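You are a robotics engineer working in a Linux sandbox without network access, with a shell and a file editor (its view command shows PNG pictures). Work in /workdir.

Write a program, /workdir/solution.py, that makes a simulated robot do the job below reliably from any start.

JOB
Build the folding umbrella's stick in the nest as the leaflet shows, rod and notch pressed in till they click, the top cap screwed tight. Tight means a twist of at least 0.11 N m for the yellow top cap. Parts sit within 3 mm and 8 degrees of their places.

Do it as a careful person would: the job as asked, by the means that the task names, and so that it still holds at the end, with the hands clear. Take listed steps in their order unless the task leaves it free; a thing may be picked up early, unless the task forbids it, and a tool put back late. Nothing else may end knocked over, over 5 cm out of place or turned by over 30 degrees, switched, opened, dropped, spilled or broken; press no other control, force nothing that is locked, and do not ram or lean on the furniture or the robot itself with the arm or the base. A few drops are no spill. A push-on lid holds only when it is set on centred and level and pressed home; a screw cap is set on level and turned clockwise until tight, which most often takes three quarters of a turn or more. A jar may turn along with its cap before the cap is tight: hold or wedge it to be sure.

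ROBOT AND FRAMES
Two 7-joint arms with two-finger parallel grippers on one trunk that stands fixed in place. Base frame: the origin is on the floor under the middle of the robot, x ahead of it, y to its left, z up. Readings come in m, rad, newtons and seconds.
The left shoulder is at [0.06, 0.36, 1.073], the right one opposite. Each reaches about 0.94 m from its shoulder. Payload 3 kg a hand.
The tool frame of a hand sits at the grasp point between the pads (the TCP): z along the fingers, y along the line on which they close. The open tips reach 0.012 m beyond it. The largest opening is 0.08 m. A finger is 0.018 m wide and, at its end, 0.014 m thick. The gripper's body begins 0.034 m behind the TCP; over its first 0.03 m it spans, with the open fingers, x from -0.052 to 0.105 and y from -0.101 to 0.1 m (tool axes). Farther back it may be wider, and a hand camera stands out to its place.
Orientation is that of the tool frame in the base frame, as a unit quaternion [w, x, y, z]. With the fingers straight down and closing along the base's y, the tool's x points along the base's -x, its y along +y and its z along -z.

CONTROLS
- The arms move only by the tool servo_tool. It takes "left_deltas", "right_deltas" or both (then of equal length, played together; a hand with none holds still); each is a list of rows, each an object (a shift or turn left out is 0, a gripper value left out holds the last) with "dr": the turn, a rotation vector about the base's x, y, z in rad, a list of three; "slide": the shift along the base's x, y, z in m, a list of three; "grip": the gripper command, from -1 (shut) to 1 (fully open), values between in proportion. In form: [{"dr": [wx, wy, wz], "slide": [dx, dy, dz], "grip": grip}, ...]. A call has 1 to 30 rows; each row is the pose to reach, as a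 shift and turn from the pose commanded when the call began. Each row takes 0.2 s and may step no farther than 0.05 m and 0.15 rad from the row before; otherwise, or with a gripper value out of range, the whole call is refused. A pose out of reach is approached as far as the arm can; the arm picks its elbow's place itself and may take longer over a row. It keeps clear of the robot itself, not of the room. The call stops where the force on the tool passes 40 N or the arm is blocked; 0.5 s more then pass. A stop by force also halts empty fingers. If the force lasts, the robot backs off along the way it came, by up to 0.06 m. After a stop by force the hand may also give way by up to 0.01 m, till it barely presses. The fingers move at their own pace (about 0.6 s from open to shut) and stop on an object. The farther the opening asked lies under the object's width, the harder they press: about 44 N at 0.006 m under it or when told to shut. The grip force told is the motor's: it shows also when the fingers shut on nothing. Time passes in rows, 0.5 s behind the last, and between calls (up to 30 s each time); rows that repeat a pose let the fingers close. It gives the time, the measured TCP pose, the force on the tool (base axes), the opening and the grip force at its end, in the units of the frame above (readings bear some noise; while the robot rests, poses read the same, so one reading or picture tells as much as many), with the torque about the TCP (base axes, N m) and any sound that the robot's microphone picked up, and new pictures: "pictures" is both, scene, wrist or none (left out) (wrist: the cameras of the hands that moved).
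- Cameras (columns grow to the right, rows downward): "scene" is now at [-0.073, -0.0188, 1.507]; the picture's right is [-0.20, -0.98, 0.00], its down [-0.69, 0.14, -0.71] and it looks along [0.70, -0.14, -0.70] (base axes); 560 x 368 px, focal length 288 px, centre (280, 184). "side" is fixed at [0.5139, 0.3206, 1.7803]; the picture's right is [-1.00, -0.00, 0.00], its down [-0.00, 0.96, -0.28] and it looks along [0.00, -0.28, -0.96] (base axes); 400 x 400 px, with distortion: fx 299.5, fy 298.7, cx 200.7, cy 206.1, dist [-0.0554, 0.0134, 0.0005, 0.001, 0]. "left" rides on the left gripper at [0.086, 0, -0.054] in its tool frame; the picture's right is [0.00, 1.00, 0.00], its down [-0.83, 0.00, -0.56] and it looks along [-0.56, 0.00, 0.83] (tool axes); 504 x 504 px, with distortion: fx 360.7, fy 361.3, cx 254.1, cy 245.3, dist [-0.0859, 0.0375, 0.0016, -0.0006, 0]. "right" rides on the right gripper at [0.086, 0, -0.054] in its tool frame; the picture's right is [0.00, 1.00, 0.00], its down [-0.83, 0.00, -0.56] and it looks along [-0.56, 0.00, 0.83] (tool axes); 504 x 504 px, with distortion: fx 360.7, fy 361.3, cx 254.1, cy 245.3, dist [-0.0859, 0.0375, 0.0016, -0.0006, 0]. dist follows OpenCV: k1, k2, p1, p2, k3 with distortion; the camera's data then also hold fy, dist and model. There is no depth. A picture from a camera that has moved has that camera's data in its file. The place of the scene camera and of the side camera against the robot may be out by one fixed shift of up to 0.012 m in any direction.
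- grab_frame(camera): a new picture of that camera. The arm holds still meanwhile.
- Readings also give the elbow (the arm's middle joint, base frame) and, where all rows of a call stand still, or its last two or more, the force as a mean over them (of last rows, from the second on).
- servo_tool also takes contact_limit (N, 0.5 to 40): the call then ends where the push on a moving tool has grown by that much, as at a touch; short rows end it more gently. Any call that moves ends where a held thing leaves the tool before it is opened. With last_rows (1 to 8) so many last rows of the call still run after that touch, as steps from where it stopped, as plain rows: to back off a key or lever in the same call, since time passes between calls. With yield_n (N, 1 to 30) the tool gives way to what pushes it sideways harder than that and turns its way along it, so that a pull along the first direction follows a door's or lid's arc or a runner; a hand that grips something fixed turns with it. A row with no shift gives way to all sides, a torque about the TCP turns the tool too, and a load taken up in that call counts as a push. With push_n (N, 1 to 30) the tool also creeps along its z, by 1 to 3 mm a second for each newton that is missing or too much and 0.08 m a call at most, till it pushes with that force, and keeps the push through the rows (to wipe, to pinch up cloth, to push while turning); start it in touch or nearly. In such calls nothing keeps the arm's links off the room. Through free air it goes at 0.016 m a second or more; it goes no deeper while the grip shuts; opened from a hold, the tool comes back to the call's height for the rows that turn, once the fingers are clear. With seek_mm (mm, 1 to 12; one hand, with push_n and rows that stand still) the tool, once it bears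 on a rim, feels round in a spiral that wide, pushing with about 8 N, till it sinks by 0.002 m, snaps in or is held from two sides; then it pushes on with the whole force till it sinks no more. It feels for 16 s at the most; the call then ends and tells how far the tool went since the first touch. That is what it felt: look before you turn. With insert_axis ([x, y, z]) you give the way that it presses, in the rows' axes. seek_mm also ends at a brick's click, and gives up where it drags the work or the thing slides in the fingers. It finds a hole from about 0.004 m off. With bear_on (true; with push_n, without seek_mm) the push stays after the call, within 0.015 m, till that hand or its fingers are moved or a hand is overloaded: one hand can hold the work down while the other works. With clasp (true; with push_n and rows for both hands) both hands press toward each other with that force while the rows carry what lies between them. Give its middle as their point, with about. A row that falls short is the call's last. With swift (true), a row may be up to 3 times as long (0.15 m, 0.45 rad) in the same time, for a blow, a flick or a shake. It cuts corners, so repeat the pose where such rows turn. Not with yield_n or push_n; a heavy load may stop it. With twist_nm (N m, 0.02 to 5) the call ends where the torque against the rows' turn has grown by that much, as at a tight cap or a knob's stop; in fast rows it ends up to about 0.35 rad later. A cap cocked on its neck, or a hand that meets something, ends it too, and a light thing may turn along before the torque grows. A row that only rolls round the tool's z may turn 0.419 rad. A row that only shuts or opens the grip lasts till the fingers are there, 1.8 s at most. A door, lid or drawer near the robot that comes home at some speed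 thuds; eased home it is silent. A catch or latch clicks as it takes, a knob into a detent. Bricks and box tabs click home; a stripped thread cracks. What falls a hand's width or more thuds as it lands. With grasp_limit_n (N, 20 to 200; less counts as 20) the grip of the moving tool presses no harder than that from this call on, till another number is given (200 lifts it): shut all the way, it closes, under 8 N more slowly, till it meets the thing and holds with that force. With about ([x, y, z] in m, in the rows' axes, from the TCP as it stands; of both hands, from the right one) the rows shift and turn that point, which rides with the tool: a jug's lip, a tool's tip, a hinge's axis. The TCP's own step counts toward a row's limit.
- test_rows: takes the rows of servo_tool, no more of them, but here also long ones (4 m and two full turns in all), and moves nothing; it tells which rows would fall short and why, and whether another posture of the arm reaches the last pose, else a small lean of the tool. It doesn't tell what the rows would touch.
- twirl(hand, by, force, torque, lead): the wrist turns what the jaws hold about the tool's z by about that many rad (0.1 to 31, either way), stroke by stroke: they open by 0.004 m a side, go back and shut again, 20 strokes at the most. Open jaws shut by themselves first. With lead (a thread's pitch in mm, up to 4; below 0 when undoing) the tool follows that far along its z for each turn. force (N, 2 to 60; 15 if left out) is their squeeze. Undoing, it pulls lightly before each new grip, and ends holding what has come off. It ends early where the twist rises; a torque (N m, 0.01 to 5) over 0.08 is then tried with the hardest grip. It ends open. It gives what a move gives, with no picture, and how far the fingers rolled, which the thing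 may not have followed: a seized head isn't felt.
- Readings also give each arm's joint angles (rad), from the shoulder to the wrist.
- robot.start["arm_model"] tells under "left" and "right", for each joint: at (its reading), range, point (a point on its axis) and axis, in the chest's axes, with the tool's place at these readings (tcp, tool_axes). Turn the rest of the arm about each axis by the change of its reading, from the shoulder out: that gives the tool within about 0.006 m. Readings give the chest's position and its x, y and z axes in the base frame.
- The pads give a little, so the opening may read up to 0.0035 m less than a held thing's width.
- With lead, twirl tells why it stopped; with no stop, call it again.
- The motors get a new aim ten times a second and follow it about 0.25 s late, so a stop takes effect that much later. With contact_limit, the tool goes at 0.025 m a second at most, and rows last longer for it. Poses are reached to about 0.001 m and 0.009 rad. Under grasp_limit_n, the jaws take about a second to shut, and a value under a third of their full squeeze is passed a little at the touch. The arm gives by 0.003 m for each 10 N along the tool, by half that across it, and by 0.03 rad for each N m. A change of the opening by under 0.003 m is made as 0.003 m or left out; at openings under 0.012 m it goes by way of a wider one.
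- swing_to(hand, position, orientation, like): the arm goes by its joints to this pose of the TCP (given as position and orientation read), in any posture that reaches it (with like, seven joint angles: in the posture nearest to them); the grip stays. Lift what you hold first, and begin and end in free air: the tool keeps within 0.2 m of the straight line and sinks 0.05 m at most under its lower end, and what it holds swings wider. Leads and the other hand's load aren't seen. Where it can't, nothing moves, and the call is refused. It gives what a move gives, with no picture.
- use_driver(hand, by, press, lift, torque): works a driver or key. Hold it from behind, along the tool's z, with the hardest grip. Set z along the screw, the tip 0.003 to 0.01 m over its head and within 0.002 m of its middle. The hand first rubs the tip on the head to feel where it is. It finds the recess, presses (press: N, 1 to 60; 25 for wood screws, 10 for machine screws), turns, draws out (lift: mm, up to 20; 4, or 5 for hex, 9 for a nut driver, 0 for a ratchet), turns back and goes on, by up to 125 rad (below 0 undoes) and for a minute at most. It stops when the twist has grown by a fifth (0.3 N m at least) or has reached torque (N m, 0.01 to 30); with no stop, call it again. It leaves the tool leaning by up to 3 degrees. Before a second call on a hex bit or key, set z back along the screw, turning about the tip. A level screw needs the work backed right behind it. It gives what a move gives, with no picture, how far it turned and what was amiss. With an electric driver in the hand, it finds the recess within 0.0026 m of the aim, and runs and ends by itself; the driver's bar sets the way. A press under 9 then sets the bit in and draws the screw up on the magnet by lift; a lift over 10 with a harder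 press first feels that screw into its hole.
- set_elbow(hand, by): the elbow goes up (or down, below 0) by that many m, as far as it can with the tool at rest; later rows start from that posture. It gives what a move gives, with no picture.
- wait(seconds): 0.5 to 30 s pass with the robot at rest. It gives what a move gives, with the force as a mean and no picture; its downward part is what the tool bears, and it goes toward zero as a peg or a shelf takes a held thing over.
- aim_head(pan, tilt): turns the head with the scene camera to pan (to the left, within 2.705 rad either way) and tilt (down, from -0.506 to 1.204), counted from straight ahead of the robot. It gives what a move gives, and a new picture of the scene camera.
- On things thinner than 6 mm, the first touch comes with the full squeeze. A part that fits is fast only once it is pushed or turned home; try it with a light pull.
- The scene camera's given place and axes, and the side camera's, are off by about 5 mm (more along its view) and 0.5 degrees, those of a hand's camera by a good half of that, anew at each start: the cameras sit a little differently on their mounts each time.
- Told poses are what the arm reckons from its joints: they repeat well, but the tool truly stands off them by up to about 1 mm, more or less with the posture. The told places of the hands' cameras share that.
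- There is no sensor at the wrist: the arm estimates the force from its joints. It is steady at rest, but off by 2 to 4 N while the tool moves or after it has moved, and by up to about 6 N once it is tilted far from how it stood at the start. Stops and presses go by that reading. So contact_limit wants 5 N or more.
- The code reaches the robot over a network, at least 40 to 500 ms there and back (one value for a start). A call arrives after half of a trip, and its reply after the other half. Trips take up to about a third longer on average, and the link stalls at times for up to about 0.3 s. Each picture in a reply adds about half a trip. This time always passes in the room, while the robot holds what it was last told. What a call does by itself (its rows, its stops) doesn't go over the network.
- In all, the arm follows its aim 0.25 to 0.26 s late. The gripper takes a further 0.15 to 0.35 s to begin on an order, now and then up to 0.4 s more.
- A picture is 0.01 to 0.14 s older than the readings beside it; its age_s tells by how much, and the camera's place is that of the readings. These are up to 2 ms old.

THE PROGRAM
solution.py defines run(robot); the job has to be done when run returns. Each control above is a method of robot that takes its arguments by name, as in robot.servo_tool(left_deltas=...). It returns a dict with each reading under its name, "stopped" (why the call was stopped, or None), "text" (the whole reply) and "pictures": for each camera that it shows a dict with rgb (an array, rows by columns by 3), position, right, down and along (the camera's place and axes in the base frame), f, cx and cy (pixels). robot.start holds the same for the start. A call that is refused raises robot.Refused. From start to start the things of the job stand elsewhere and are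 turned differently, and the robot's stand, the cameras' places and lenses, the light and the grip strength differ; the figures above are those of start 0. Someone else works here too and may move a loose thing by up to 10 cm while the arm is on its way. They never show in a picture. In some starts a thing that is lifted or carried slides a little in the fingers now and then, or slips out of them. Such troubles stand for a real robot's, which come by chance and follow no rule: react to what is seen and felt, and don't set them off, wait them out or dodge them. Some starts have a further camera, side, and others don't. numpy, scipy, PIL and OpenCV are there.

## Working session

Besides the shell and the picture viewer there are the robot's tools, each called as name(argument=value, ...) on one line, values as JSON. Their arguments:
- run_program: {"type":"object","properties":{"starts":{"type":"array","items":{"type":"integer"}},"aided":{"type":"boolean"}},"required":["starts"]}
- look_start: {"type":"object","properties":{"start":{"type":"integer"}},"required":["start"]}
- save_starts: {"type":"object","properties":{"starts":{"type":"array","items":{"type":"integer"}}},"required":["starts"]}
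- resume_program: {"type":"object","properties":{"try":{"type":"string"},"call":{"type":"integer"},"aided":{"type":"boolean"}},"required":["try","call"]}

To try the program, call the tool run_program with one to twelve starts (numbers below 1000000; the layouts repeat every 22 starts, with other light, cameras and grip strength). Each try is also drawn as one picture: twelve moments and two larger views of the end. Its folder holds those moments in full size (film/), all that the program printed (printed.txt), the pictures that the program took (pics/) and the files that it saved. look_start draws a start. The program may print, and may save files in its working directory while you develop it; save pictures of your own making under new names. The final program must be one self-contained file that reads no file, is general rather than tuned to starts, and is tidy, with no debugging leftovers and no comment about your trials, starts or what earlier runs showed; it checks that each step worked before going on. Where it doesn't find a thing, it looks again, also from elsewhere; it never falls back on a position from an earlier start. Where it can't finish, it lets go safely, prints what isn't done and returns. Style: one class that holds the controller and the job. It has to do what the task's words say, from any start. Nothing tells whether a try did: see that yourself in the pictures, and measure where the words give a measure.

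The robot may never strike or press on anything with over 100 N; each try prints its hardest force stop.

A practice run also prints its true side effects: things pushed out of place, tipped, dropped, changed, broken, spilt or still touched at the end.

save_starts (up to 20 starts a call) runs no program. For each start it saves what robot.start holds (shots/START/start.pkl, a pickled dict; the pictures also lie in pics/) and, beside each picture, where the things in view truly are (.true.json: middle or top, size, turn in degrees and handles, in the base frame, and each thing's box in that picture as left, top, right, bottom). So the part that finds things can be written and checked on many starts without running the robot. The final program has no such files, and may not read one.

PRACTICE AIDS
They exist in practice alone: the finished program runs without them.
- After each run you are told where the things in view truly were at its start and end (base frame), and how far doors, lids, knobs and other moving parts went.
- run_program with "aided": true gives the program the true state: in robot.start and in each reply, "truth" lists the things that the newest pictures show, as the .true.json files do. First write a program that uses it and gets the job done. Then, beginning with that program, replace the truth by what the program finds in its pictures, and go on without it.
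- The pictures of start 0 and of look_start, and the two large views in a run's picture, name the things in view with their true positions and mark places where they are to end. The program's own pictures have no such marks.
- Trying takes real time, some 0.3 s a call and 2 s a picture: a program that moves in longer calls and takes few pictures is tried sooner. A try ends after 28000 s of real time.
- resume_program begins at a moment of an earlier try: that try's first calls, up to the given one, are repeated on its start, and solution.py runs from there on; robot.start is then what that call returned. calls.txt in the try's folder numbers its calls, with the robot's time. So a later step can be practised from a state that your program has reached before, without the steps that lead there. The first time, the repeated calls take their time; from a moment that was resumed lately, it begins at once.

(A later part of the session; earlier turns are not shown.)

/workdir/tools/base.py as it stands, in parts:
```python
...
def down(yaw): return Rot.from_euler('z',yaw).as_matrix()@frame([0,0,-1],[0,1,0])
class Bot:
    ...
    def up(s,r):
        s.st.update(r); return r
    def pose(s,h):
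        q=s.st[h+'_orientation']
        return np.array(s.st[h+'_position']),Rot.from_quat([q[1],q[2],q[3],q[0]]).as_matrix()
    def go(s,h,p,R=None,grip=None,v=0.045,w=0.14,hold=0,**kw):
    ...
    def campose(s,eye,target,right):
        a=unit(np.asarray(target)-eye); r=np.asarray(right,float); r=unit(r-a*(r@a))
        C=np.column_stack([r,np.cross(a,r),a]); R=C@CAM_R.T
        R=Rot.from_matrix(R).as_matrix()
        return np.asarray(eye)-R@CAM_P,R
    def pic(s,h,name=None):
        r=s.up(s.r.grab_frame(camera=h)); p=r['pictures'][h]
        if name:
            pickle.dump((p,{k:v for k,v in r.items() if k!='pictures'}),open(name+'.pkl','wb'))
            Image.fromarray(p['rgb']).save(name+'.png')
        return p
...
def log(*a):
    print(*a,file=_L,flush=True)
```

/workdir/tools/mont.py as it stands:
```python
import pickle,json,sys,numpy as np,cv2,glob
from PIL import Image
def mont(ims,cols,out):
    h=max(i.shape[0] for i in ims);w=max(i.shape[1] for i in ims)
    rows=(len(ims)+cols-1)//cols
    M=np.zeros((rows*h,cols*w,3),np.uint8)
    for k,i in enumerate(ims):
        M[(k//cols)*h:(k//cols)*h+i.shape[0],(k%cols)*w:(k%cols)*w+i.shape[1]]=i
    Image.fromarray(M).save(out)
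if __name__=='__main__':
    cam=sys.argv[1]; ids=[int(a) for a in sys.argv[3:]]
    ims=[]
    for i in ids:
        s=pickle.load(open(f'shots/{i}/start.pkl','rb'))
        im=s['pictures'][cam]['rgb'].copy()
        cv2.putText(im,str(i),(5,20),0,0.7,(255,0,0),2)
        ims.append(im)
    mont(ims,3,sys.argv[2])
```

View /workdir/v/a.png

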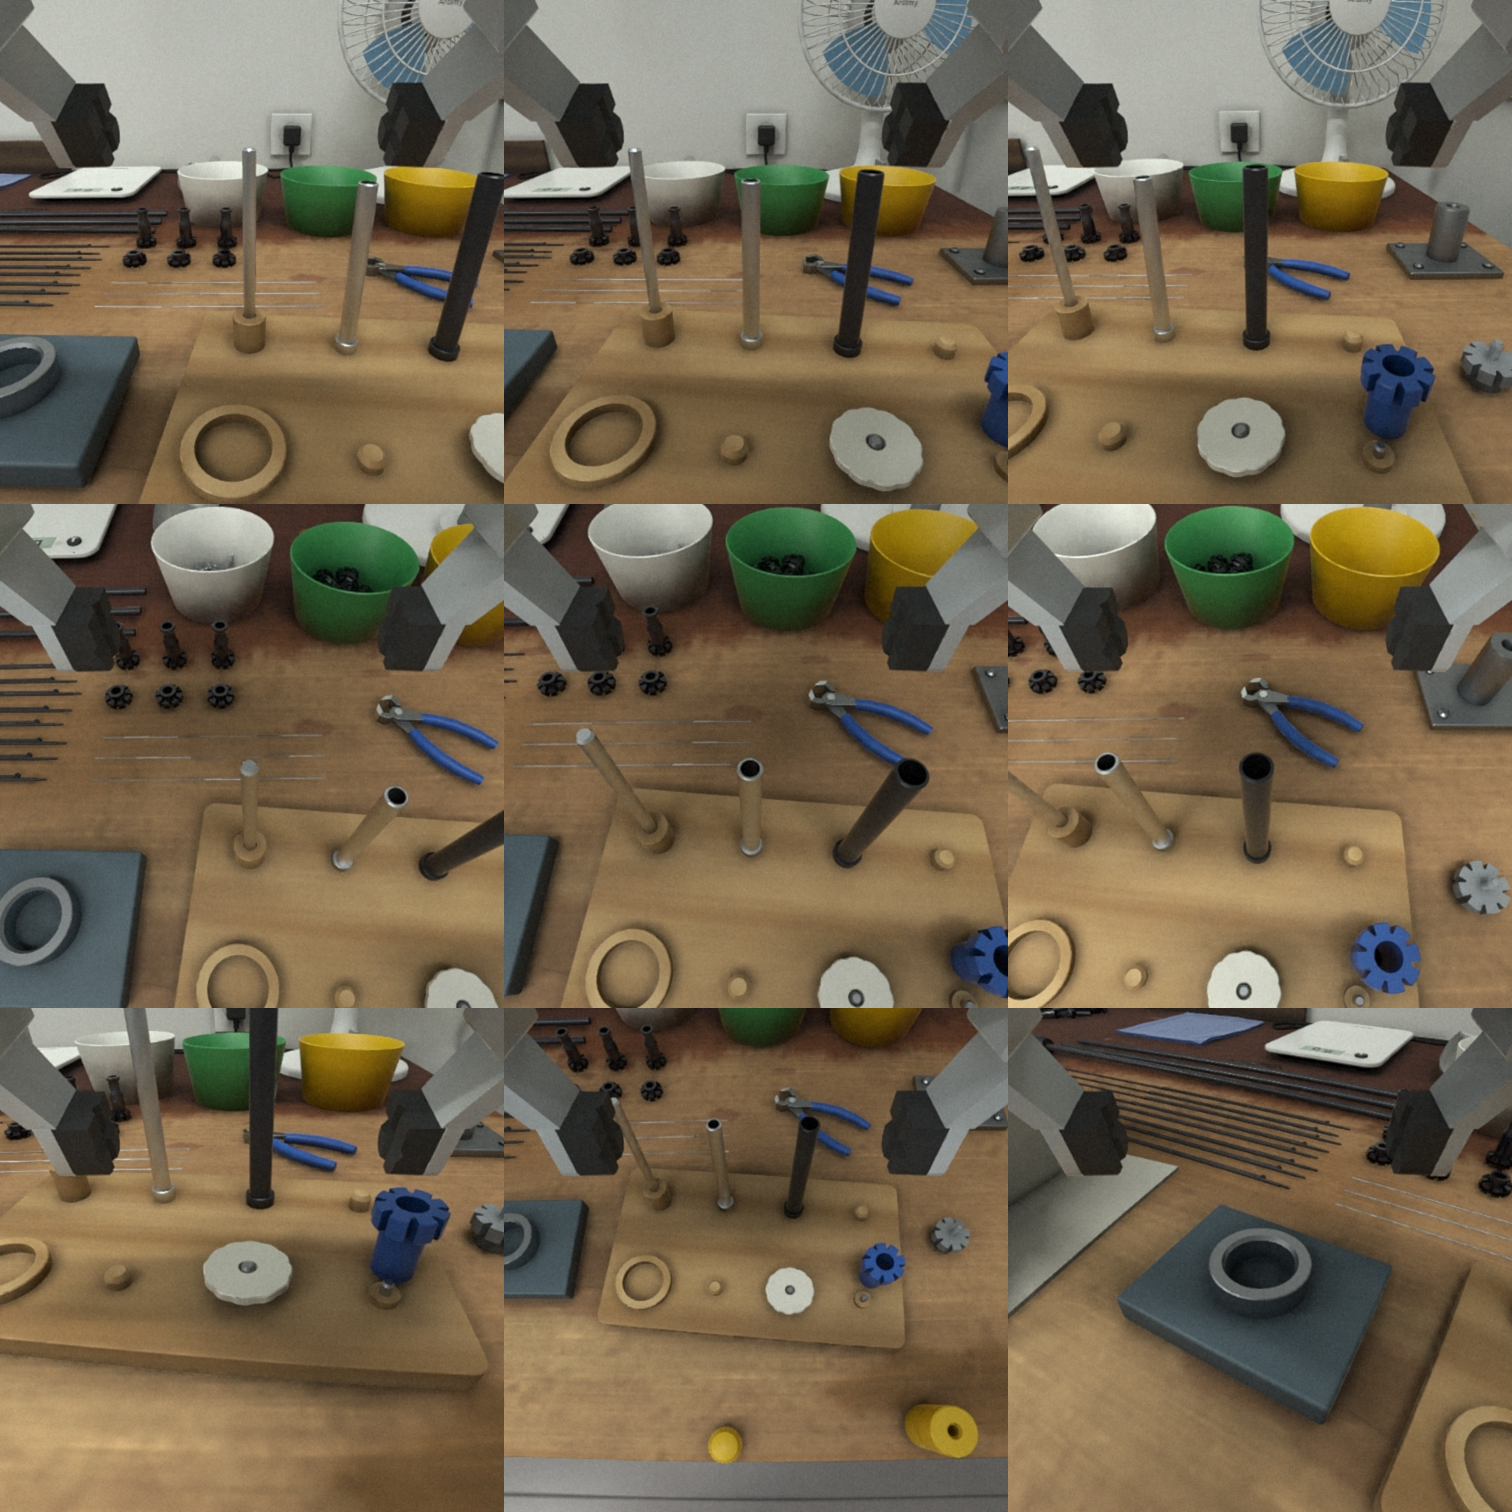

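View /workdir/v/b.png

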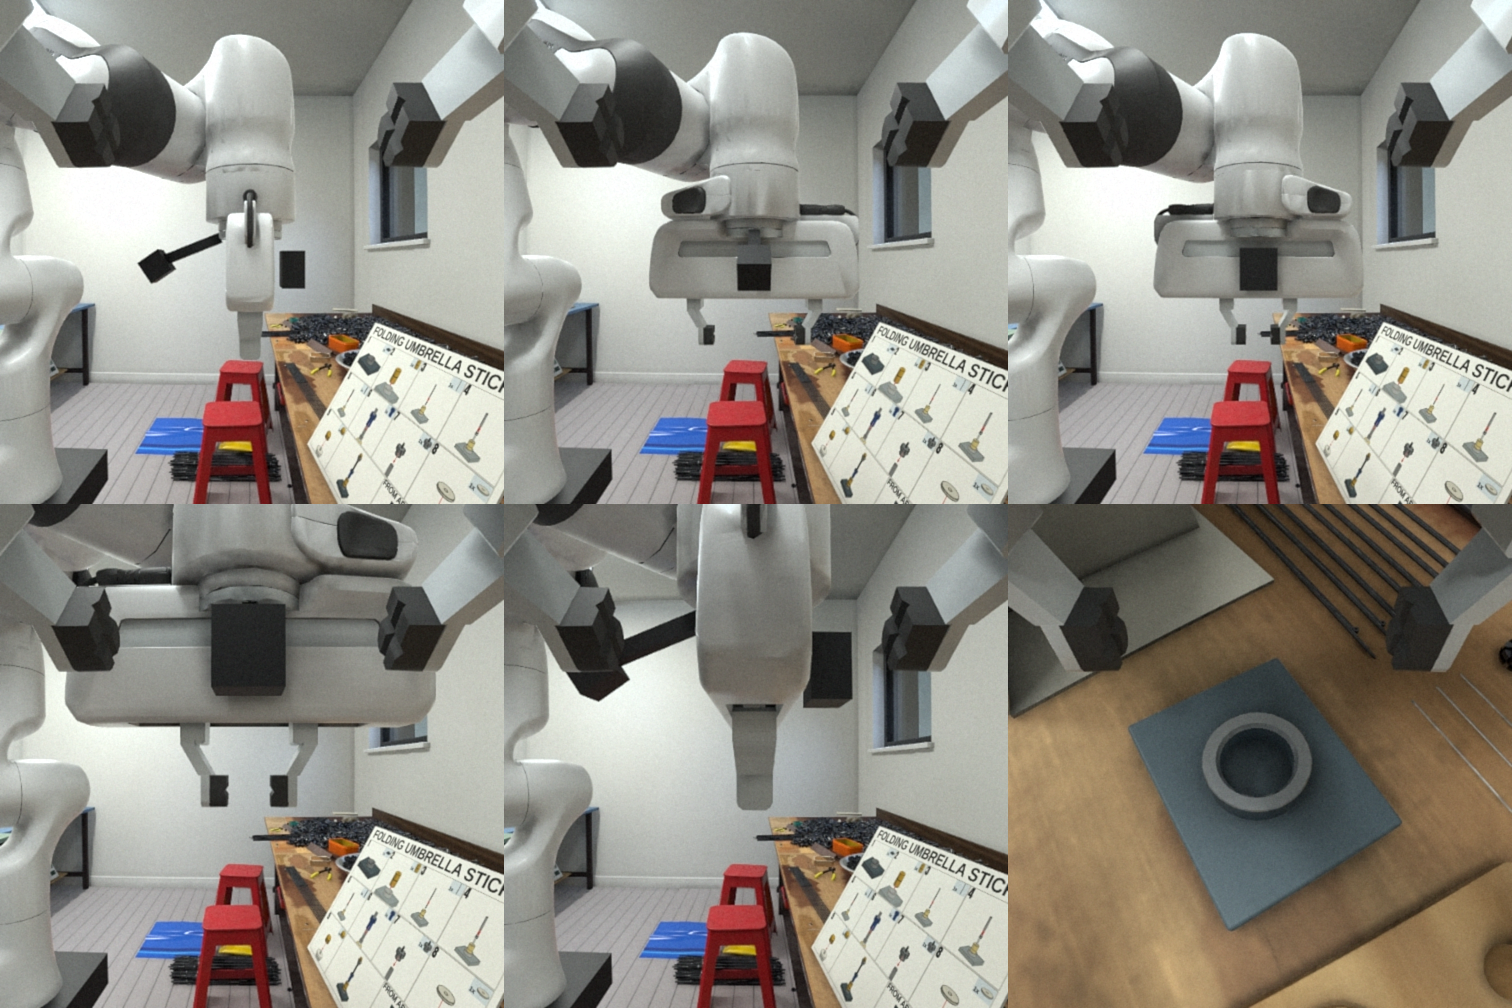

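```bash
cd /workdir; cat > tools/exp.py <<'E'
def G(w): return float(np.clip(w/0.04-1,-1,1))
def tr(b,name):
    for t in b.st['truth']:
        if t['name']==name: return t
def rep(b,r,h,tag=''):
    extra=[l for l in r['text'].split('\n') if not any(l.startswith(k) for k in ['left','right','chest','head','time_s','truth'])]
    log('##',tag,'t',r['time_s'],'p',r[h+'_position'],'F',r[h+'_ft_force'],'T',r[h+'_ft_torque'],'open',r[h+'_opening'],'gf',r[h+'_grasp_force'],r['stopped'],extra)
def grip(b,h,w,n=2,**kw):
    r=b.up(b.r.servo_tool(**{h+'_deltas':[{'grip':G(w)}]*n},**kw)); rep(b,r,h,'grip'); return r
def look(b,name,things=()):
    b.pic('left',name)
    for n in things: log('   truth',tr(b,n))
def pick(b,h,p,R,w,hz,**kw):
    p=np.array(p,float); p0,_=b.pose(h)
    b.go(h,[p0[0],p0[1],max(hz,p0[2])]); b.go(h,[p[0],p[1],hz],R,grip=G(w))
    b.go(h,p+[0,0,0.02],R); b.go(h,p,R,v=0.01,hold=2)
    grip(b,h,0,**kw)
    b.go(h,p+[0,0,0.03],R,v=0.01); b.go(h,[p[0],p[1],hz],R)
def lower(b,h,p,R,dz,tag,lim=8):
    p=np.array(p,float)
    r=b.go(h,p-[0,0,dz],R,v=max(0.002,dz/25),contact_limit=lim); rep(b,r,h,tag); return r
def observe(b,z,d=0.2):
    p,R=b.campose(np.array([0.72-d,0.05,z+0.04]),[0.72,0.03,z],[0,1,0]); b.go('left',p,R,hold=1)
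E
cat tools/base.py tools/exp.py > solution.py; cat >> solution.py <<'E'
def run(robot):
    b=Bot(robot); h='right'; R=down(np.pi/2); N=np.array([0.72,0.03,0])
    b.go('left',[0.45,0.1,1.0])
    observe(b,0.82,0.26)
    pick(b,h,[0.574,-0.312,0.758],R,0.06,0.93)
    b.go(h,N+[0,0,0.93],R); b.go(h,N+[0,0,0.81],R);b.go(h,N+[0,0,0.80],R,hold=2)
    look(b,'h0',['yellow handle'])
    lower(b,h,N+[0,0,0.80],R,0.04,'handle')
    look(b,'h1',['yellow handle'])
    grip(b,h,0.05)
    b.go(h,N+[0,0,0.93],R)
    look(b,'h2',['yellow handle'])
    pick(b,h,[0.765,-0.096,0.846],R,0.03,0.93)
    b.go(h,N+[0,0,0.93],R); b.go(h,N+[0,0,0.91],R,hold=2)
    look(b,'r0',['yellow handle','thin inner rod']); b.pic(h,'r0o')
    lower(b,h,N+[0,0,0.91],R,0.04,'rod')
    look(b,'r1',['yellow handle','thin inner rod'])
    p,_=b.pose(h)
    lower(b,h,p,R,0.02,'rod press',30)
    look(b,'r2',['yellow handle','thin inner rod'])
    grip(b,h,0.03)
    b.go(h,N+[0,0,0.95],R)
    look(b,'r3',['yellow handle','thin inner rod']); b.pic(h,'r3o')
E
```

```text
(no output)
```

run_program(starts=[0], aided=true)

```text
start 0: the program ran to its end; ended at 52 s after 37 calls; force stops 0; side effects: none; picture: runs/006_start0/film.png
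truly, at the start (base frame, m): yellow handle middle [0.574, -0.312, 0.743], turned 70.0 degrees; silver tube middle [0.76, -0.156, 0.784], turned -95.0 degrees; black tube middle [0.754, -0.215, 0.787], turned -95.0 degrees; blue runner middle [0.692, -0.278, 0.75], turned -107.0 degrees; white rosette middle [0.677, -0.209, 0.744], turned -95.0 degrees; thin inner rod middle [0.765, -0.096, 0.792], turned -95.0 degrees; grey notch middle [0.729, -0.353, 0.735], turned -63.0 degrees; yellow top cap middle [0.563, -0.159, 0.728], turned 45.0 degrees; handle nest middle [0.72, 0.03, 0.736], turned -90.0 degrees; stick leaflet middle [0.689, 0.355, 0.853], turned -84.0 degrees; stick parts board middle [0.717, -0.182, 0.737], turned -95.0 degrees; stretcher middle [0.828, 0.189, 0.721], turned to 0.0 degrees (shut 0.0, open 165.0)
truly, at the end (base frame, m): yellow handle middle [0.721, 0.03, 0.761], turned 70.0 degrees; silver tube middle [0.76, -0.156, 0.784], turned -95.0 degrees; black tube middle [0.754, -0.216, 0.787], turned -95.0 degrees; blue runner middle [0.692, -0.278, 0.75], turned -107.0 degrees; white rosette middle [0.677, -0.209, 0.744], turned -95.0 degrees; thin inner rod middle [0.721, 0.03, 0.822], turned -96.0 degrees; grey notch middle [0.729, -0.353, 0.735], turned -63.0 degrees; yellow top cap middle [0.563, -0.159, 0.728], turned 45.0 degrees; handle nest middle [0.72, 0.03, 0.736], turned -90.0 degrees; spare end of the long tie wire middle [0.825, 0.021, 0.72], turned to 0.0 degrees (shut -130.0, open 130.0); spare end of the long tie wire middle [0.825, 0.004, 0.72], turned to 0.0 degrees (shut -130.0, open 130.0); spare end of the long tie wire middle [0.826, -0.014, 0.72], turned 91.0 degrees; long tie wire middle [0.826, -0.035,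 0.72], turned to 0.0 degrees (shut -130.0, open 130.0); spare end of the long tie wire middle [0.845, 0.021, 0.72], turned to 0.0 degrees (shut -130.0, open 130.0); spare end of the long tie wire middle [0.845, 0.004, 0.72], turned to 0.0 degrees (shut -130.0, open 130.0); long tie wire middle [0.826, -0.051, 0.72], turned to 0.0 degrees (shut -130.0, open 130.0)
truly, parts that move: stretcher turns from 0 (shut) to 165 (open) degrees: 0 at the start, 0 to 0 on the way, 0 at the end; stretcher turns from 0 (shut) to 165 (open) degrees: 0 at the start, 0 to 0 on the way, 0 at the end; stretcher turns from 0 (shut) to 165 (open) degrees: 0 at the start, 0 to 0 on the way, 0 at the end; stretcher turns from 0 (shut) to 165 (open) degrees: 0 at the start, 0 to 0 on the way, 0 at the end; handle of the blue end nippers turns from 0 (shut) to 15 (open) degrees: 15 at the start, 15 to 15 on the way, 15 at the end; spare end of the long tie wire turns from -130 (shut) to 130 (open) degrees: 0 at the start, 0 to 0 on the way, 0 at the end; spare end of the long tie wire turns from -130 (shut) to 130 (open) degrees: 0 at the start, 0 to 0 on the way, 0 at the end; long tie wire turns from -130 (shut) to 130 (open) degrees: 0 at the start, 0 to 0 on the way, 0 at the end
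```

```bash
cd /workdir; grep -v ' go ' runs/006_start0/log.txt | cut -c1-330; python3 -c "
import sys; sys.path.insert(0,'tools')
from mont import *
L=lambda n:np.array(Image.open(f'runs/006_start0/{n}.png').rotate(180))
mont([L(n) for n in ['h0','r0','r0o','r1','r3','r3o']],3,'v/a.png')
"
```

```text
## grip t 12.8 p [0.5747, -0.3122, 0.7583] F [0.8, -0.9, 0.7] T [0.02, 0.13, 0.02] open 0.0312 gf 44.1 None []
   truth {'name': 'yellow handle', 'centre': [0.72, 0.03, 0.785], 'size': [0.032, 0.032, 0.046], 'yaw': 70.0, 'tilt': 0, 'foot_top_z': [0.761, 0.808]}
## handle t 25.8 p [0.7202, 0.0295, 0.7765] F [-0.8, -1.5, 3.0] T [0.15, 0.02, 0.07] open 0.0312 gf 43.6 stopped in row 16 (right hand): the force on the tool changed by as much as was asked; the commanded pose now lies on the row's line, as far along as the tool got ["stopped in row 16 (right hand): the force on the tool change
   truth {'name': 'yellow handle', 'centre': [0.72, 0.03, 0.761], 'size': [0.032, 0.032, 0.046], 'yaw': 71.0, 'tilt': 0, 'foot_top_z': [0.738, 0.784]}
## grip t 27.6 p [0.7202, 0.0295, 0.7764] F [-1.1, -1.5, 2.6] T [0.15, 0.02, 0.05] open 0.0503 gf 0.1 None []
   truth {'name': 'yellow handle', 'centre': [0.72, 0.03, 0.761], 'size': [0.032, 0.032, 0.046], 'yaw': 71.0, 'tilt': 0, 'foot_top_z': [0.738, 0.784]}
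## grip t 35.1 p [0.7656, -0.0955, 0.8468] F [-0.2, -0.8, 0.2] T [-0.04, 0.08, 0.12] open 0.006 gf 43.7 None []
   truth {'name': 'yellow handle', 'centre': [0.72, 0.03, 0.761], 'size': [0.032, 0.032, 0.046], 'yaw': 71.0, 'tilt': 0, 'foot_top_z': [0.738, 0.784]}
   truth {'name': 'thin inner rod', 'centre': [0.719, 0.03, 0.855], 'size': [0.007, 0.007, 0.12], 'yaw': -95.0, 'tilt': 1, 'foot_top_z': [0.795, 0.915]}
## rod t 45.1 p [0.7205, 0.0301, 0.8779] F [0.7, -1.6, 3.0] T [-0.09, 0.36, 0.19] open 0.006 gf 44.2 stopped in row 20 (right hand): the force on the tool changed by as much as was asked; the commanded pose now lies on the row's line, as far along as the tool got ["stopped in row 20 (right hand): the force on the tool changed by
   truth {'name': 'yellow handle', 'centre': [0.719, 0.03, 0.761], 'size': [0.032, 0.032, 0.046], 'yaw': 70.0, 'tilt': 0, 'foot_top_z': [0.738, 0.784]}
   truth {'name': 'thin inner rod', 'centre': [0.72, 0.03, 0.823], 'size': [0.007, 0.007, 0.12], 'yaw': -95.0, 'tilt': 0, 'foot_top_z': [0.763, 0.883]}
## rod press t 48.3 p [0.7211, 0.0325, 0.8765] F [-1.2, -3.5, 30.5] T [-0.04, 0.44, -0.1] open 0.006 gf 44.3 None ['heard: snap']
   truth {'name': 'yellow handle', 'centre': [0.72, 0.03, 0.761], 'size': [0.032, 0.032, 0.046], 'yaw': 70.0, 'tilt': 1, 'foot_top_z': [0.737, 0.784]}
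   truth {'name': 'thin inner rod', 'centre': [0.721, 0.031, 0.822], 'size': [0.007, 0.007, 0.12], 'yaw': -96.0, 'tilt': 1, 'foot_top_z': [0.762, 0.882]}
## grip t 51.0 p [0.7213, 0.0323, 0.8769] F [-0.1, -1.9, -0.4] T [0.04, 0.05, -0.01] open 0.03 gf 0.0 None []
   truth {'name': 'yellow handle', 'centre': [0.721, 0.03, 0.761], 'size': [0.032, 0.032, 0.046], 'yaw': 70.0, 'tilt': 0, 'foot_top_z': [0.738, 0.784]}
   truth {'name': 'thin inner rod', 'centre': [0.721, 0.03, 0.822], 'size': [0.007, 0.007, 0.12], 'yaw': -96.0, 'tilt': 0, 'foot_top_z': [0.762, 0.882]}
```

View /workdir/v/a.png

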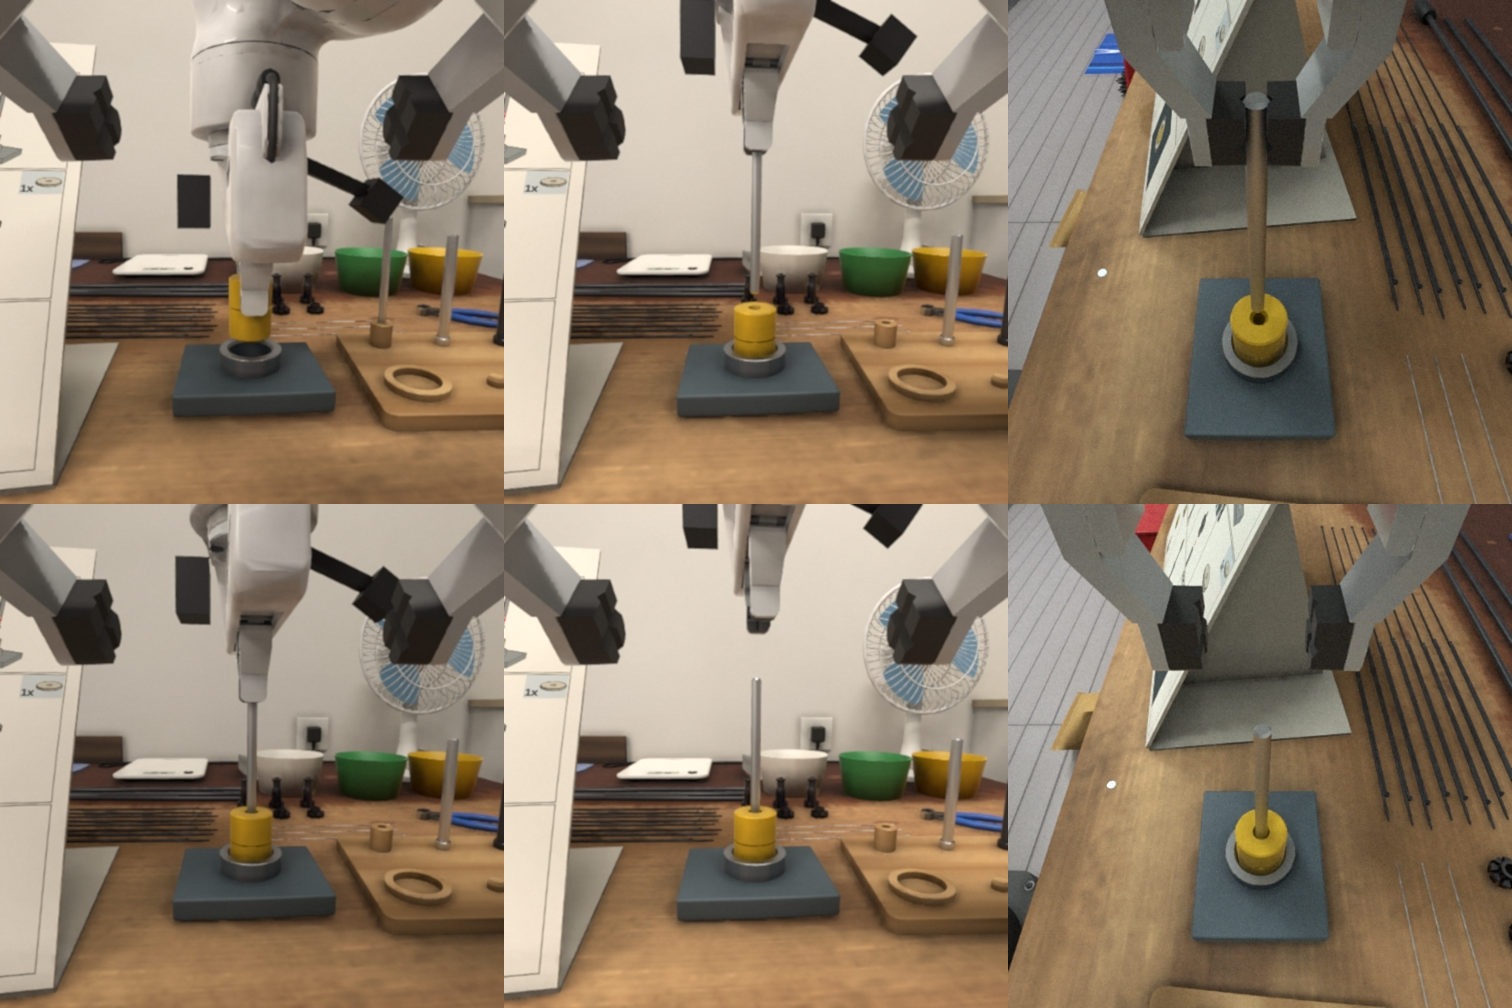

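```bash
cd /workdir; sed -i "s/r\[h+'_grasp_force'\],r\['stopped'\],extra)/r[h+'_grasp_force'],[e[:260] for e in extra])/" tools/exp.py; cat tools/base.py tools/exp.py > solution.py; cat >> solution.py <<'E'
def run(robot):
    b=Bot(robot); h='right'; R=down(np.pi/2); N=np.array([0.7205,0.03,0])
    observe(b,0.86,0.24)
    ALL=['yellow handle','thin inner rod']
    pick(b,h,[0.760,-0.156,0.830],R,0.03,0.93)
    b.go(h,[0.74,-0.1,0.995],R); b.go(h,N+[0,0,0.995],R); b.go(h,N+[0,0,0.986],R,hold=2)
    look(b,'s0',ALL+['silver tube']); b.pic(h,'s0o')
    lower(b,h,N+[0,0,0.986],R,0.02,'silver')
    look(b,'s1',ALL+['silver tube'])
    p,_=b.pose(h)
    if p[2]<0.97:
        lower(b,h,N+[0,0,p[2]],R,0.1,'silver')
    look(b,'s2',ALL+['silver tube'])
    grip(b,h,0.03)
    b.go(h,N+[0,0,0.95],R)
    look(b,'s3',ALL+['silver tube']); b.pic(h,'s3o')
    pick(b,h,[0.754,-0.2157,0.836],R,0.035,0.93)
    b.go(h,[0.74,-0.1,1.005],R); b.go(h,N+[0,0,1.005],R); b.go(h,N+[0,0,0.998],R,hold=2)
    ALL=['silver tube','black tube']
    look(b,'b0',ALL); b.pic(h,'b0o')
    lower(b,h,N+[0,0,0.998],R,0.02,'black')
    look(b,'b1',ALL)
    p,_=b.pose(h)
    if p[2]<0.982:
        lower(b,h,N+[0,0,p[2]],R,0.1,'black')
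    look(b,'b2',ALL)
    grip(b,h,0.035)
    b.go(h,N+[0,0,0.96],R)
    look(b,'b3',ALL); b.pic(h,'b3o')
E
```

```text
(no output)
```

resume_program(try="006_start0", call=37, aided=true)

```text
start 0: the program ran to its end; ended at 106 s after 41 calls; force stops 0; side effects: none; picture: runs/007_start0/film.png
truly, at the start (base frame, m): yellow handle middle [0.574, -0.312, 0.743], turned 70.0 degrees; silver tube middle [0.76, -0.156, 0.784], turned -95.0 degrees; black tube middle [0.754, -0.215, 0.787], turned -95.0 degrees; blue runner middle [0.692, -0.278, 0.75], turned -107.0 degrees; white rosette middle [0.677, -0.209, 0.744], turned -95.0 degrees; thin inner rod middle [0.765, -0.096, 0.792], turned -95.0 degrees; grey notch middle [0.729, -0.353, 0.735], turned -63.0 degrees; yellow top cap middle [0.563, -0.159, 0.728], turned 45.0 degrees; handle nest middle [0.72, 0.03, 0.736], turned -90.0 degrees; stick leaflet middle [0.689, 0.355, 0.853], turned -84.0 degrees; stick parts board middle [0.717, -0.182, 0.737], turned -95.0 degrees; stretcher middle [0.828, 0.189, 0.721], turned to 0.0 degrees (shut 0.0, open 165.0)
truly, at the end (base frame, m): yellow handle middle [0.72, 0.03, 0.761], turned 70.0 degrees; silver tube middle [0.72, 0.03, 0.836], turned -94.0 degrees; black tube middle [0.72, 0.03, 0.846], turned -94.0 degrees; blue runner middle [0.692, -0.278, 0.75], turned -107.0 degrees; white rosette middle [0.677, -0.209, 0.744], turned -95.0 degrees; thin inner rod middle [0.72, 0.03, 0.822], turned -96.0 degrees; grey notch middle [0.729, -0.353, 0.735], turned -63.0 degrees; yellow top cap middle [0.563, -0.159, 0.728], turned 45.0 degrees; handle nest middle [0.72, 0.03, 0.736], turned -90.0 degrees; spare end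 of the long tie wire middle [0.825, 0.021, 0.72], turned to 0.0 degrees (shut -130.0, open 130.0); spare end of the long tie wire middle [0.825, 0.004, 0.72], turned to 0.0 degrees (shut -130.0, open 130.0); spare end of the long tie wire middle [0.826, -0.014, 0.72], turned 91.0 degrees; spare end of the long tie wire middle [0.845, 0.021, 0.72], turned to 0.0 degrees (shut -130.0, open 130.0); spare end of the long tie wire middle [0.845, 0.004, 0.72], turned to 0.0 degrees (shut -130.0, open 130.0); spare end of the long tie wire middle [0.846, -0.014, 0.72], turned 91.0 degrees; long tie wire middle [0.826, -0.051, 0.72], turned to 0.0 degrees (shut -130.0, open 130.0)
truly, parts that move: stretcher turns from 0 (shut) to 165 (open) degrees: 0 at the start, 0 to 0 on the way, 0 at the end; stretcher turns from 0 (shut) to 165 (open) degrees: 0 at the start, 0 to 0 on the way, 0 at the end; stretcher turns from 0 (shut) to 165 (open) degrees: 0 at the start, 0 to 0 on the way, 0 at the end; stretcher turns from 0 (shut) to 165 (open) degrees: 0 at the start, 0 to 0 on the way, 0 at the end; handle of the blue end nippers turns from 0 (shut) to 15 (open) degrees: 15 at the start, 15 to 15 on the way, 15 at the end; spare end of the long tie wire turns from -130 (shut) to 130 (open) degrees: 0 at the start, 0 to 0 on the way, 0 at the end; spare end of the long tie wire turns from -130 (shut) to 130 (open) degrees: 0 at the start, 0 to 0 on the way, 0 at the end; long tie wire turns from -130 (shut) to 130 (open) degrees: 0 at the start, 0 to 0 on the way, 0 at the end
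```

```bash
cd /workdir; cat > tools/lg.sh <<'E'
grep -v ' go ' runs/$1/log.txt | sed -e "s/'size': \[[^]]*\], //; s/'name': //; s/stopped in row \([0-9]*\) ([a-z]* hand): the force on the tool changed by as much as was asked; the commanded pose now lies on the row's line, as far along as the tool got/CONTACT row \1/" | cut -c1-${2:-400}
E
sh tools/lg.sh 007_start0; tail -1 runs/007_start0/calls.txt; python3 -c "
import sys; sys.path.insert(0,'tools')
from mont import *
L=lambda n:np.array(Image.open(f'runs/007_start0/{n}.png').rotate(180))
mont([L(n) for n in ['s0','s0o','s3','b0','b0o','b3']],3,'v/a.png')
"
```

```text
## grip t 59.9 p [0.76, -0.1565, 0.8297] F [-0.6, -2.0, 0.7] T [0.18, 0.03, -0.04] open 0.0092 gf 43.9 []
   truth {'yellow handle', 'centre': [0.721, 0.03, 0.761], 'yaw': 70.0, 'tilt': 0, 'foot_top_z': [0.738, 0.784]}
   truth {'thin inner rod', 'centre': [0.721, 0.03, 0.822], 'yaw': -96.0, 'tilt': 0, 'foot_top_z': [0.762, 0.882]}
   truth {'silver tube', 'centre': [0.72, 0.031, 0.94], 'yaw': -94.0, 'tilt': 0, 'foot_top_z': [0.888, 0.992]}
## silver t 69.2 p [0.7206, 0.0306, 0.9662] F [0.5, -2.9, 2.2] T [0.17, 0.22, 0.19] open 0.0092 gf 44.1 []
   truth {'yellow handle', 'centre': [0.721, 0.03, 0.761], 'yaw': 70.0, 'tilt': 0, 'foot_top_z': [0.738, 0.784]}
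   truth {'thin inner rod', 'centre': [0.72, 0.03, 0.822], 'yaw': -96.0, 'tilt': 0, 'foot_top_z': [0.762, 0.882]}
   truth {'silver tube', 'centre': [0.72, 0.031, 0.921], 'yaw': -95.0, 'tilt': 0, 'foot_top_z': [0.868, 0.973]}
## silver t 75.2 p [0.7212, 0.0297, 0.8819] F [-0.3, -1.4, 0.9] T [-0.14, 0.12, -0.03] open 0.0092 gf 44.0 ["CONTACT row 25"]
   truth {'yellow handle', 'centre': [0.721, 0.03, 0.761], 'yaw': 70.0, 'tilt': 0, 'foot_top_z': [0.738, 0.784]}
   truth {'thin inner rod', 'centre': [0.721, 0.03, 0.822], 'yaw': -95.0, 'tilt': 0, 'foot_top_z': [0.762, 0.882]}
   truth {'silver tube', 'centre': [0.721, 0.03, 0.836], 'yaw': -94.0, 'tilt': 0, 'foot_top_z': [0.784, 0.888]}
## grip t 76.9 p [0.7212, 0.0298, 0.8819] F [-0.1, -1.2, -0.3] T [-0.15, 0.09, -0.03] open 0.0302 gf 0.0 []
   truth {'yellow handle', 'centre': [0.721, 0.03, 0.761], 'yaw': 70.0, 'tilt': 0, 'foot_top_z': [0.738, 0.784]}
   truth {'thin inner rod', 'centre': [0.721, 0.03, 0.822], 'yaw': -95.0, 'tilt': 0, 'foot_top_z': [0.762, 0.882]}
   truth {'silver tube', 'centre': [0.721, 0.029, 0.836], 'yaw': -94.0, 'tilt': 0, 'foot_top_z': [0.784, 0.888]}
## grip t 85.4 p [0.7541, -0.2156, 0.8356] F [-0.4, -1.7, -0.4] T [0.03, 0.03, 0.07] open 0.0125 gf 44.2 []
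   truth {'silver tube', 'centre': [0.721, 0.029, 0.836], 'yaw': -94.0, 'tilt': 0, 'foot_top_z': [0.784, 0.888]}
   truth {'black tube', 'centre': [0.72, 0.029, 0.949], 'yaw': -94.0, 'tilt': 0, 'foot_top_z': [0.894, 1.004]}
## black t 96.8 p [0.7208, 0.0306, 0.9783] F [0.2, -1.9, 0.7] T [-0.23, 0.12, -0.08] open 0.0125 gf 44.1 []
   truth {'silver tube', 'centre': [0.721, 0.03, 0.836], 'yaw': -94.0, 'tilt': 1, 'foot_top_z': [0.784, 0.888]}
   truth {'black tube', 'centre': [0.721, 0.031, 0.929], 'yaw': -94.0, 'tilt': 0, 'foot_top_z': [0.874, 0.985]}
## black t 102.7 p [0.7202, 0.0308, 0.8945] F [2.4, -1.5, -0.2] T [-0.14, 0.46, 0.09] open 0.0125 gf 44.3 ["CONTACT row 25"]
   truth {'silver tube', 'centre': [0.72, 0.031, 0.836], 'yaw': -94.0, 'tilt': 0, 'foot_top_z': [0.784, 0.888]}
   truth {'black tube', 'centre': [0.72, 0.031, 0.846], 'yaw': -94.0, 'tilt': 0, 'foot_top_z': [0.791, 0.901]}
## grip t 104.5 p [0.7202, 0.0308, 0.8945] F [2.4, -1.0, -0.4] T [-0.14, 0.49, 0.1] open 0.0355 gf 0.0 []
   truth {'silver tube', 'centre': [0.72, 0.03, 0.836], 'yaw': -94.0, 'tilt': 0, 'foot_top_z': [0.784, 0.888]}
   truth {'black tube', 'centre': [0.72, 0.03, 0.846], 'yaw': -94.0, 'tilt': 0, 'foot_top_z': [0.791, 0.901]}
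78 105.9 s grab_frame
```

View /workdir/v/a.png

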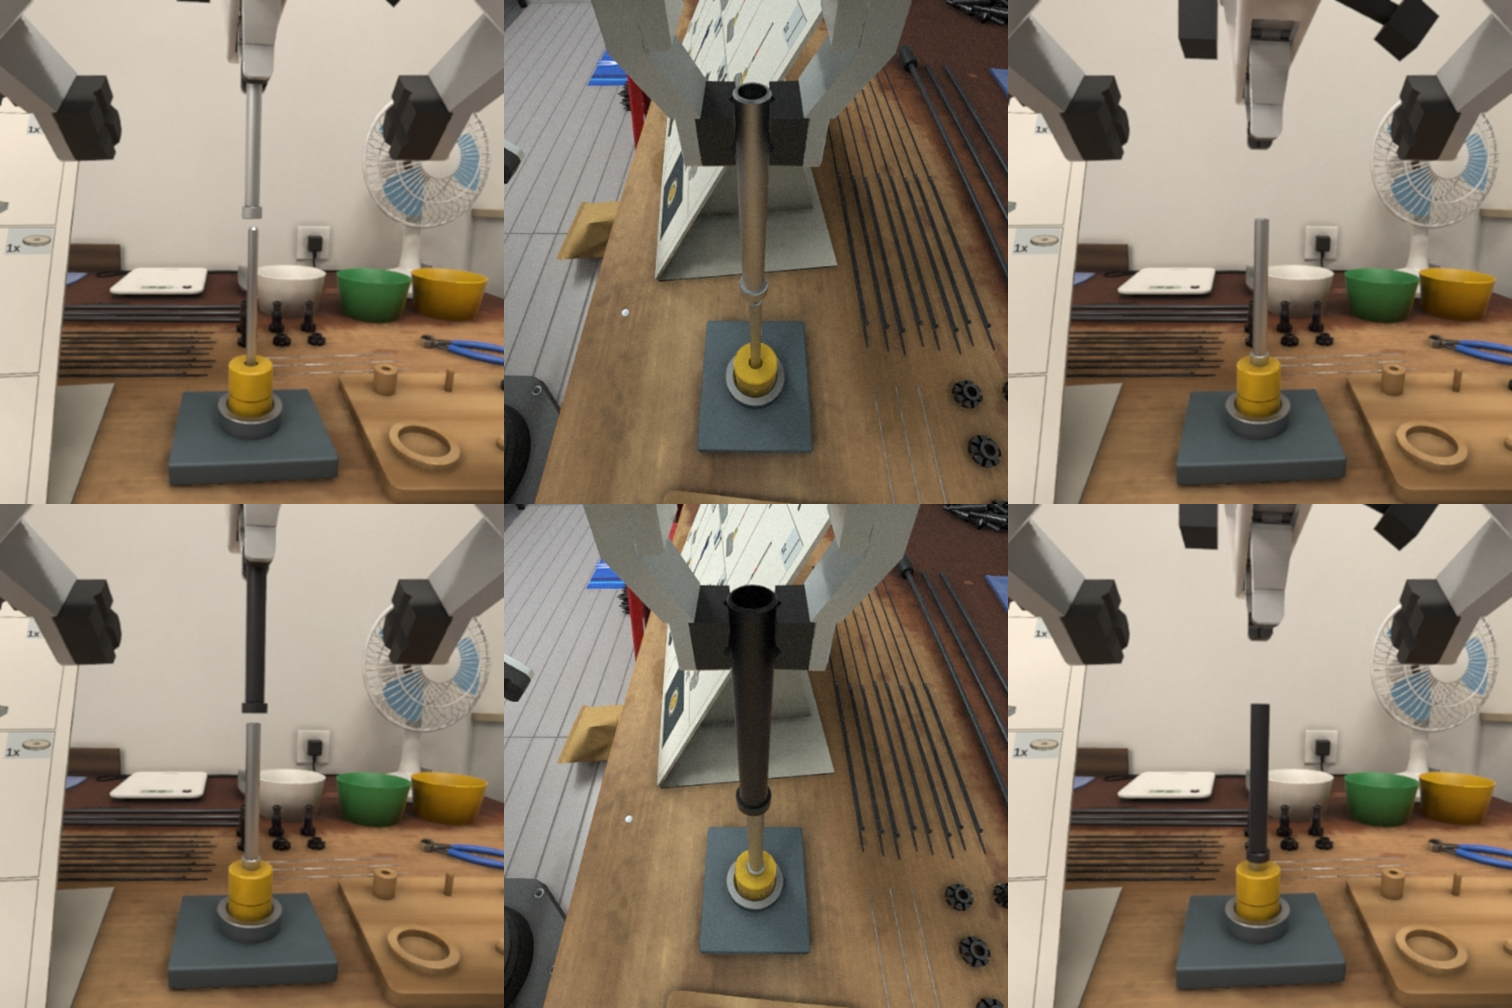

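```bash
cd /workdir; cat tools/base.py tools/exp.py > solution.py; cat >> solution.py <<'E'
def run(robot):
    b=Bot(robot); h='right'; R=down(np.pi/2); N=np.array([0.720,0.03,0])
    observe(b,0.89,0.17)
    ALL=['black tube','blue runner']
    pick(b,h,[0.692,-0.278,0.768],R,0.05,0.96)
    b.go(h,N+[0,0,0.96],R); b.go(h,N+[0,0,0.943],R,hold=2)
    look(b,'u0',ALL); b.pic(h,'u0o')
    lower(b,h,N+[0,0,0.943],R,0.071,'runner')
    look(b,'u1',ALL)
    grip(b,h,0.05)
    b.go(h,N+[0,0,0.96],R)
    look(b,'u2',ALL); b.pic(h,'u2o')
    ALL=['black tube','grey notch']
    pick(b,h,[0.729,-0.353,0.7405],R,0.05,0.96)
    b.go(h,N+[0,0,0.96],R); b.go(h,N+[0,0,0.927],R,hold=2)
    look(b,'n0',ALL); b.pic(h,'n0o')
    lower(b,h,N+[0,0,0.927],R,0.025,'notch')
    look(b,'n1',ALL)
    p,_=b.pose(h)
    lower(b,h,p,R,0.015,'notch press',30)
    look(b,'n2',ALL+['yellow handle','thin inner rod'])
    grip(b,h,0.05)
    b.go(h,N+[0,0,0.96],R)
    look(b,'n3',ALL+['yellow handle','thin inner rod']); b.pic(h,'n3o')
E
```

```text
(no output)
```

resume_program(try="007_start0", call=78, aided=true)

```text
start 0: the program ran to its end; ended at 150 s after 37 calls; force stops 2, the hardest at 50 N; side effects: none; picture: runs/008_start0/film.png
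truly, at the start (base frame, m): yellow handle middle [0.574, -0.312, 0.743], turned 70.0 degrees; silver tube middle [0.76, -0.156, 0.784], turned -95.0 degrees; black tube middle [0.754, -0.215, 0.787], turned -95.0 degrees; blue runner middle [0.692, -0.278, 0.75], turned -107.0 degrees; white rosette middle [0.677, -0.209, 0.744], turned -95.0 degrees; thin inner rod middle [0.765, -0.096, 0.792], turned -95.0 degrees; grey notch middle [0.729, -0.353, 0.735], turned -63.0 degrees; yellow top cap middle [0.563, -0.159, 0.728], turned 45.0 degrees; handle nest middle [0.72, 0.03, 0.736], turned -90.0 degrees; stick leaflet middle [0.689, 0.355, 0.853], turned -84.0 degrees; stick parts board middle [0.717, -0.182, 0.737], turned -95.0 degrees; stretcher middle [0.828, 0.189, 0.721], turned to 0.0 degrees (shut 0.0, open 165.0)
truly, at the end (base frame, m): yellow handle middle [0.719, 0.03, 0.761], turned 70.0 degrees; silver tube middle [0.719, 0.031, 0.836], turned -94.0 degrees; black tube middle [0.719, 0.031, 0.846], turned -94.0 degrees; blue runner middle [0.884, -0.046, 0.734], turned 10.0 degrees; white rosette middle [0.677, -0.209, 0.744], turned -95.0 degrees; thin inner rod middle [0.719, 0.03, 0.822], turned -96.0 degrees; grey notch middle [0.72, 0.031, 0.907], turned -58.0 degrees; yellow top cap middle [0.563, -0.159, 0.728], turned 45.0 degrees; handle nest middle [0.72, 0.03, 0.736], turned -90.0 degrees; spare end of the long tie wire middle [0.825, 0.021, 0.72], turned to 0.0 degrees (shut -130.0, open 130.0); spare end of the long tie wire middle [0.825, 0.004, 0.72], turned to 0.0 degrees (shut -130.0, open 130.0); spare end of the long tie wire middle [0.826, -0.014, 0.72], turned 91.0 degrees; spare end of the long tie wire middle [0.845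, 0.021, 0.72], turned to 0.0 degrees (shut -130.0, open 130.0); spare end of the long tie wire middle [0.845, 0.004, 0.72], turned to 0.0 degrees (shut -130.0, open 130.0); long tie wire middle [0.826, -0.051, 0.72], turned to -0.0 degrees (shut -130.0, open 130.0); spare end of the long tie wire middle [0.846, -0.014, 0.72], turned 91.0 degrees
truly, parts that move: stretcher turns from 0 (shut) to 165 (open) degrees: 0 at the start, 0 to 0 on the way, 0 at the end; spare end of the long tie wire turns from -130 (shut) to 130 (open) degrees: 0 at the start, 0 to 0 on the way, 0 at the end; spare end of the long tie wire turns from -130 (shut) to 130 (open) degrees: 0 at the start, 0 to 0 on the way, 0 at the end; long tie wire turns from -130 (shut) to 130 (open) degrees: 0 at the start, 0 to 0 on the way, -0 at the end; spare end of the long tie wire turns from -130 (shut) to 130 (open) degrees: 0 at the start, 0 to 0 on the way, 0 at the end; spare end of the long tie wire turns from -130 (shut) to 130 (open) degrees: 0 at the start, 0 to 0 on the way, 0 at the end; long tie wire turns from -130 (shut) to 130 (open) degrees: 0 at the start, 0 to 0 on the way, -0 at the end; handle of the blue end nippers turns from 0 (shut) to 15 (open) degrees: 15 at the start, 15 to 15 on the way, 15 at the end
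```

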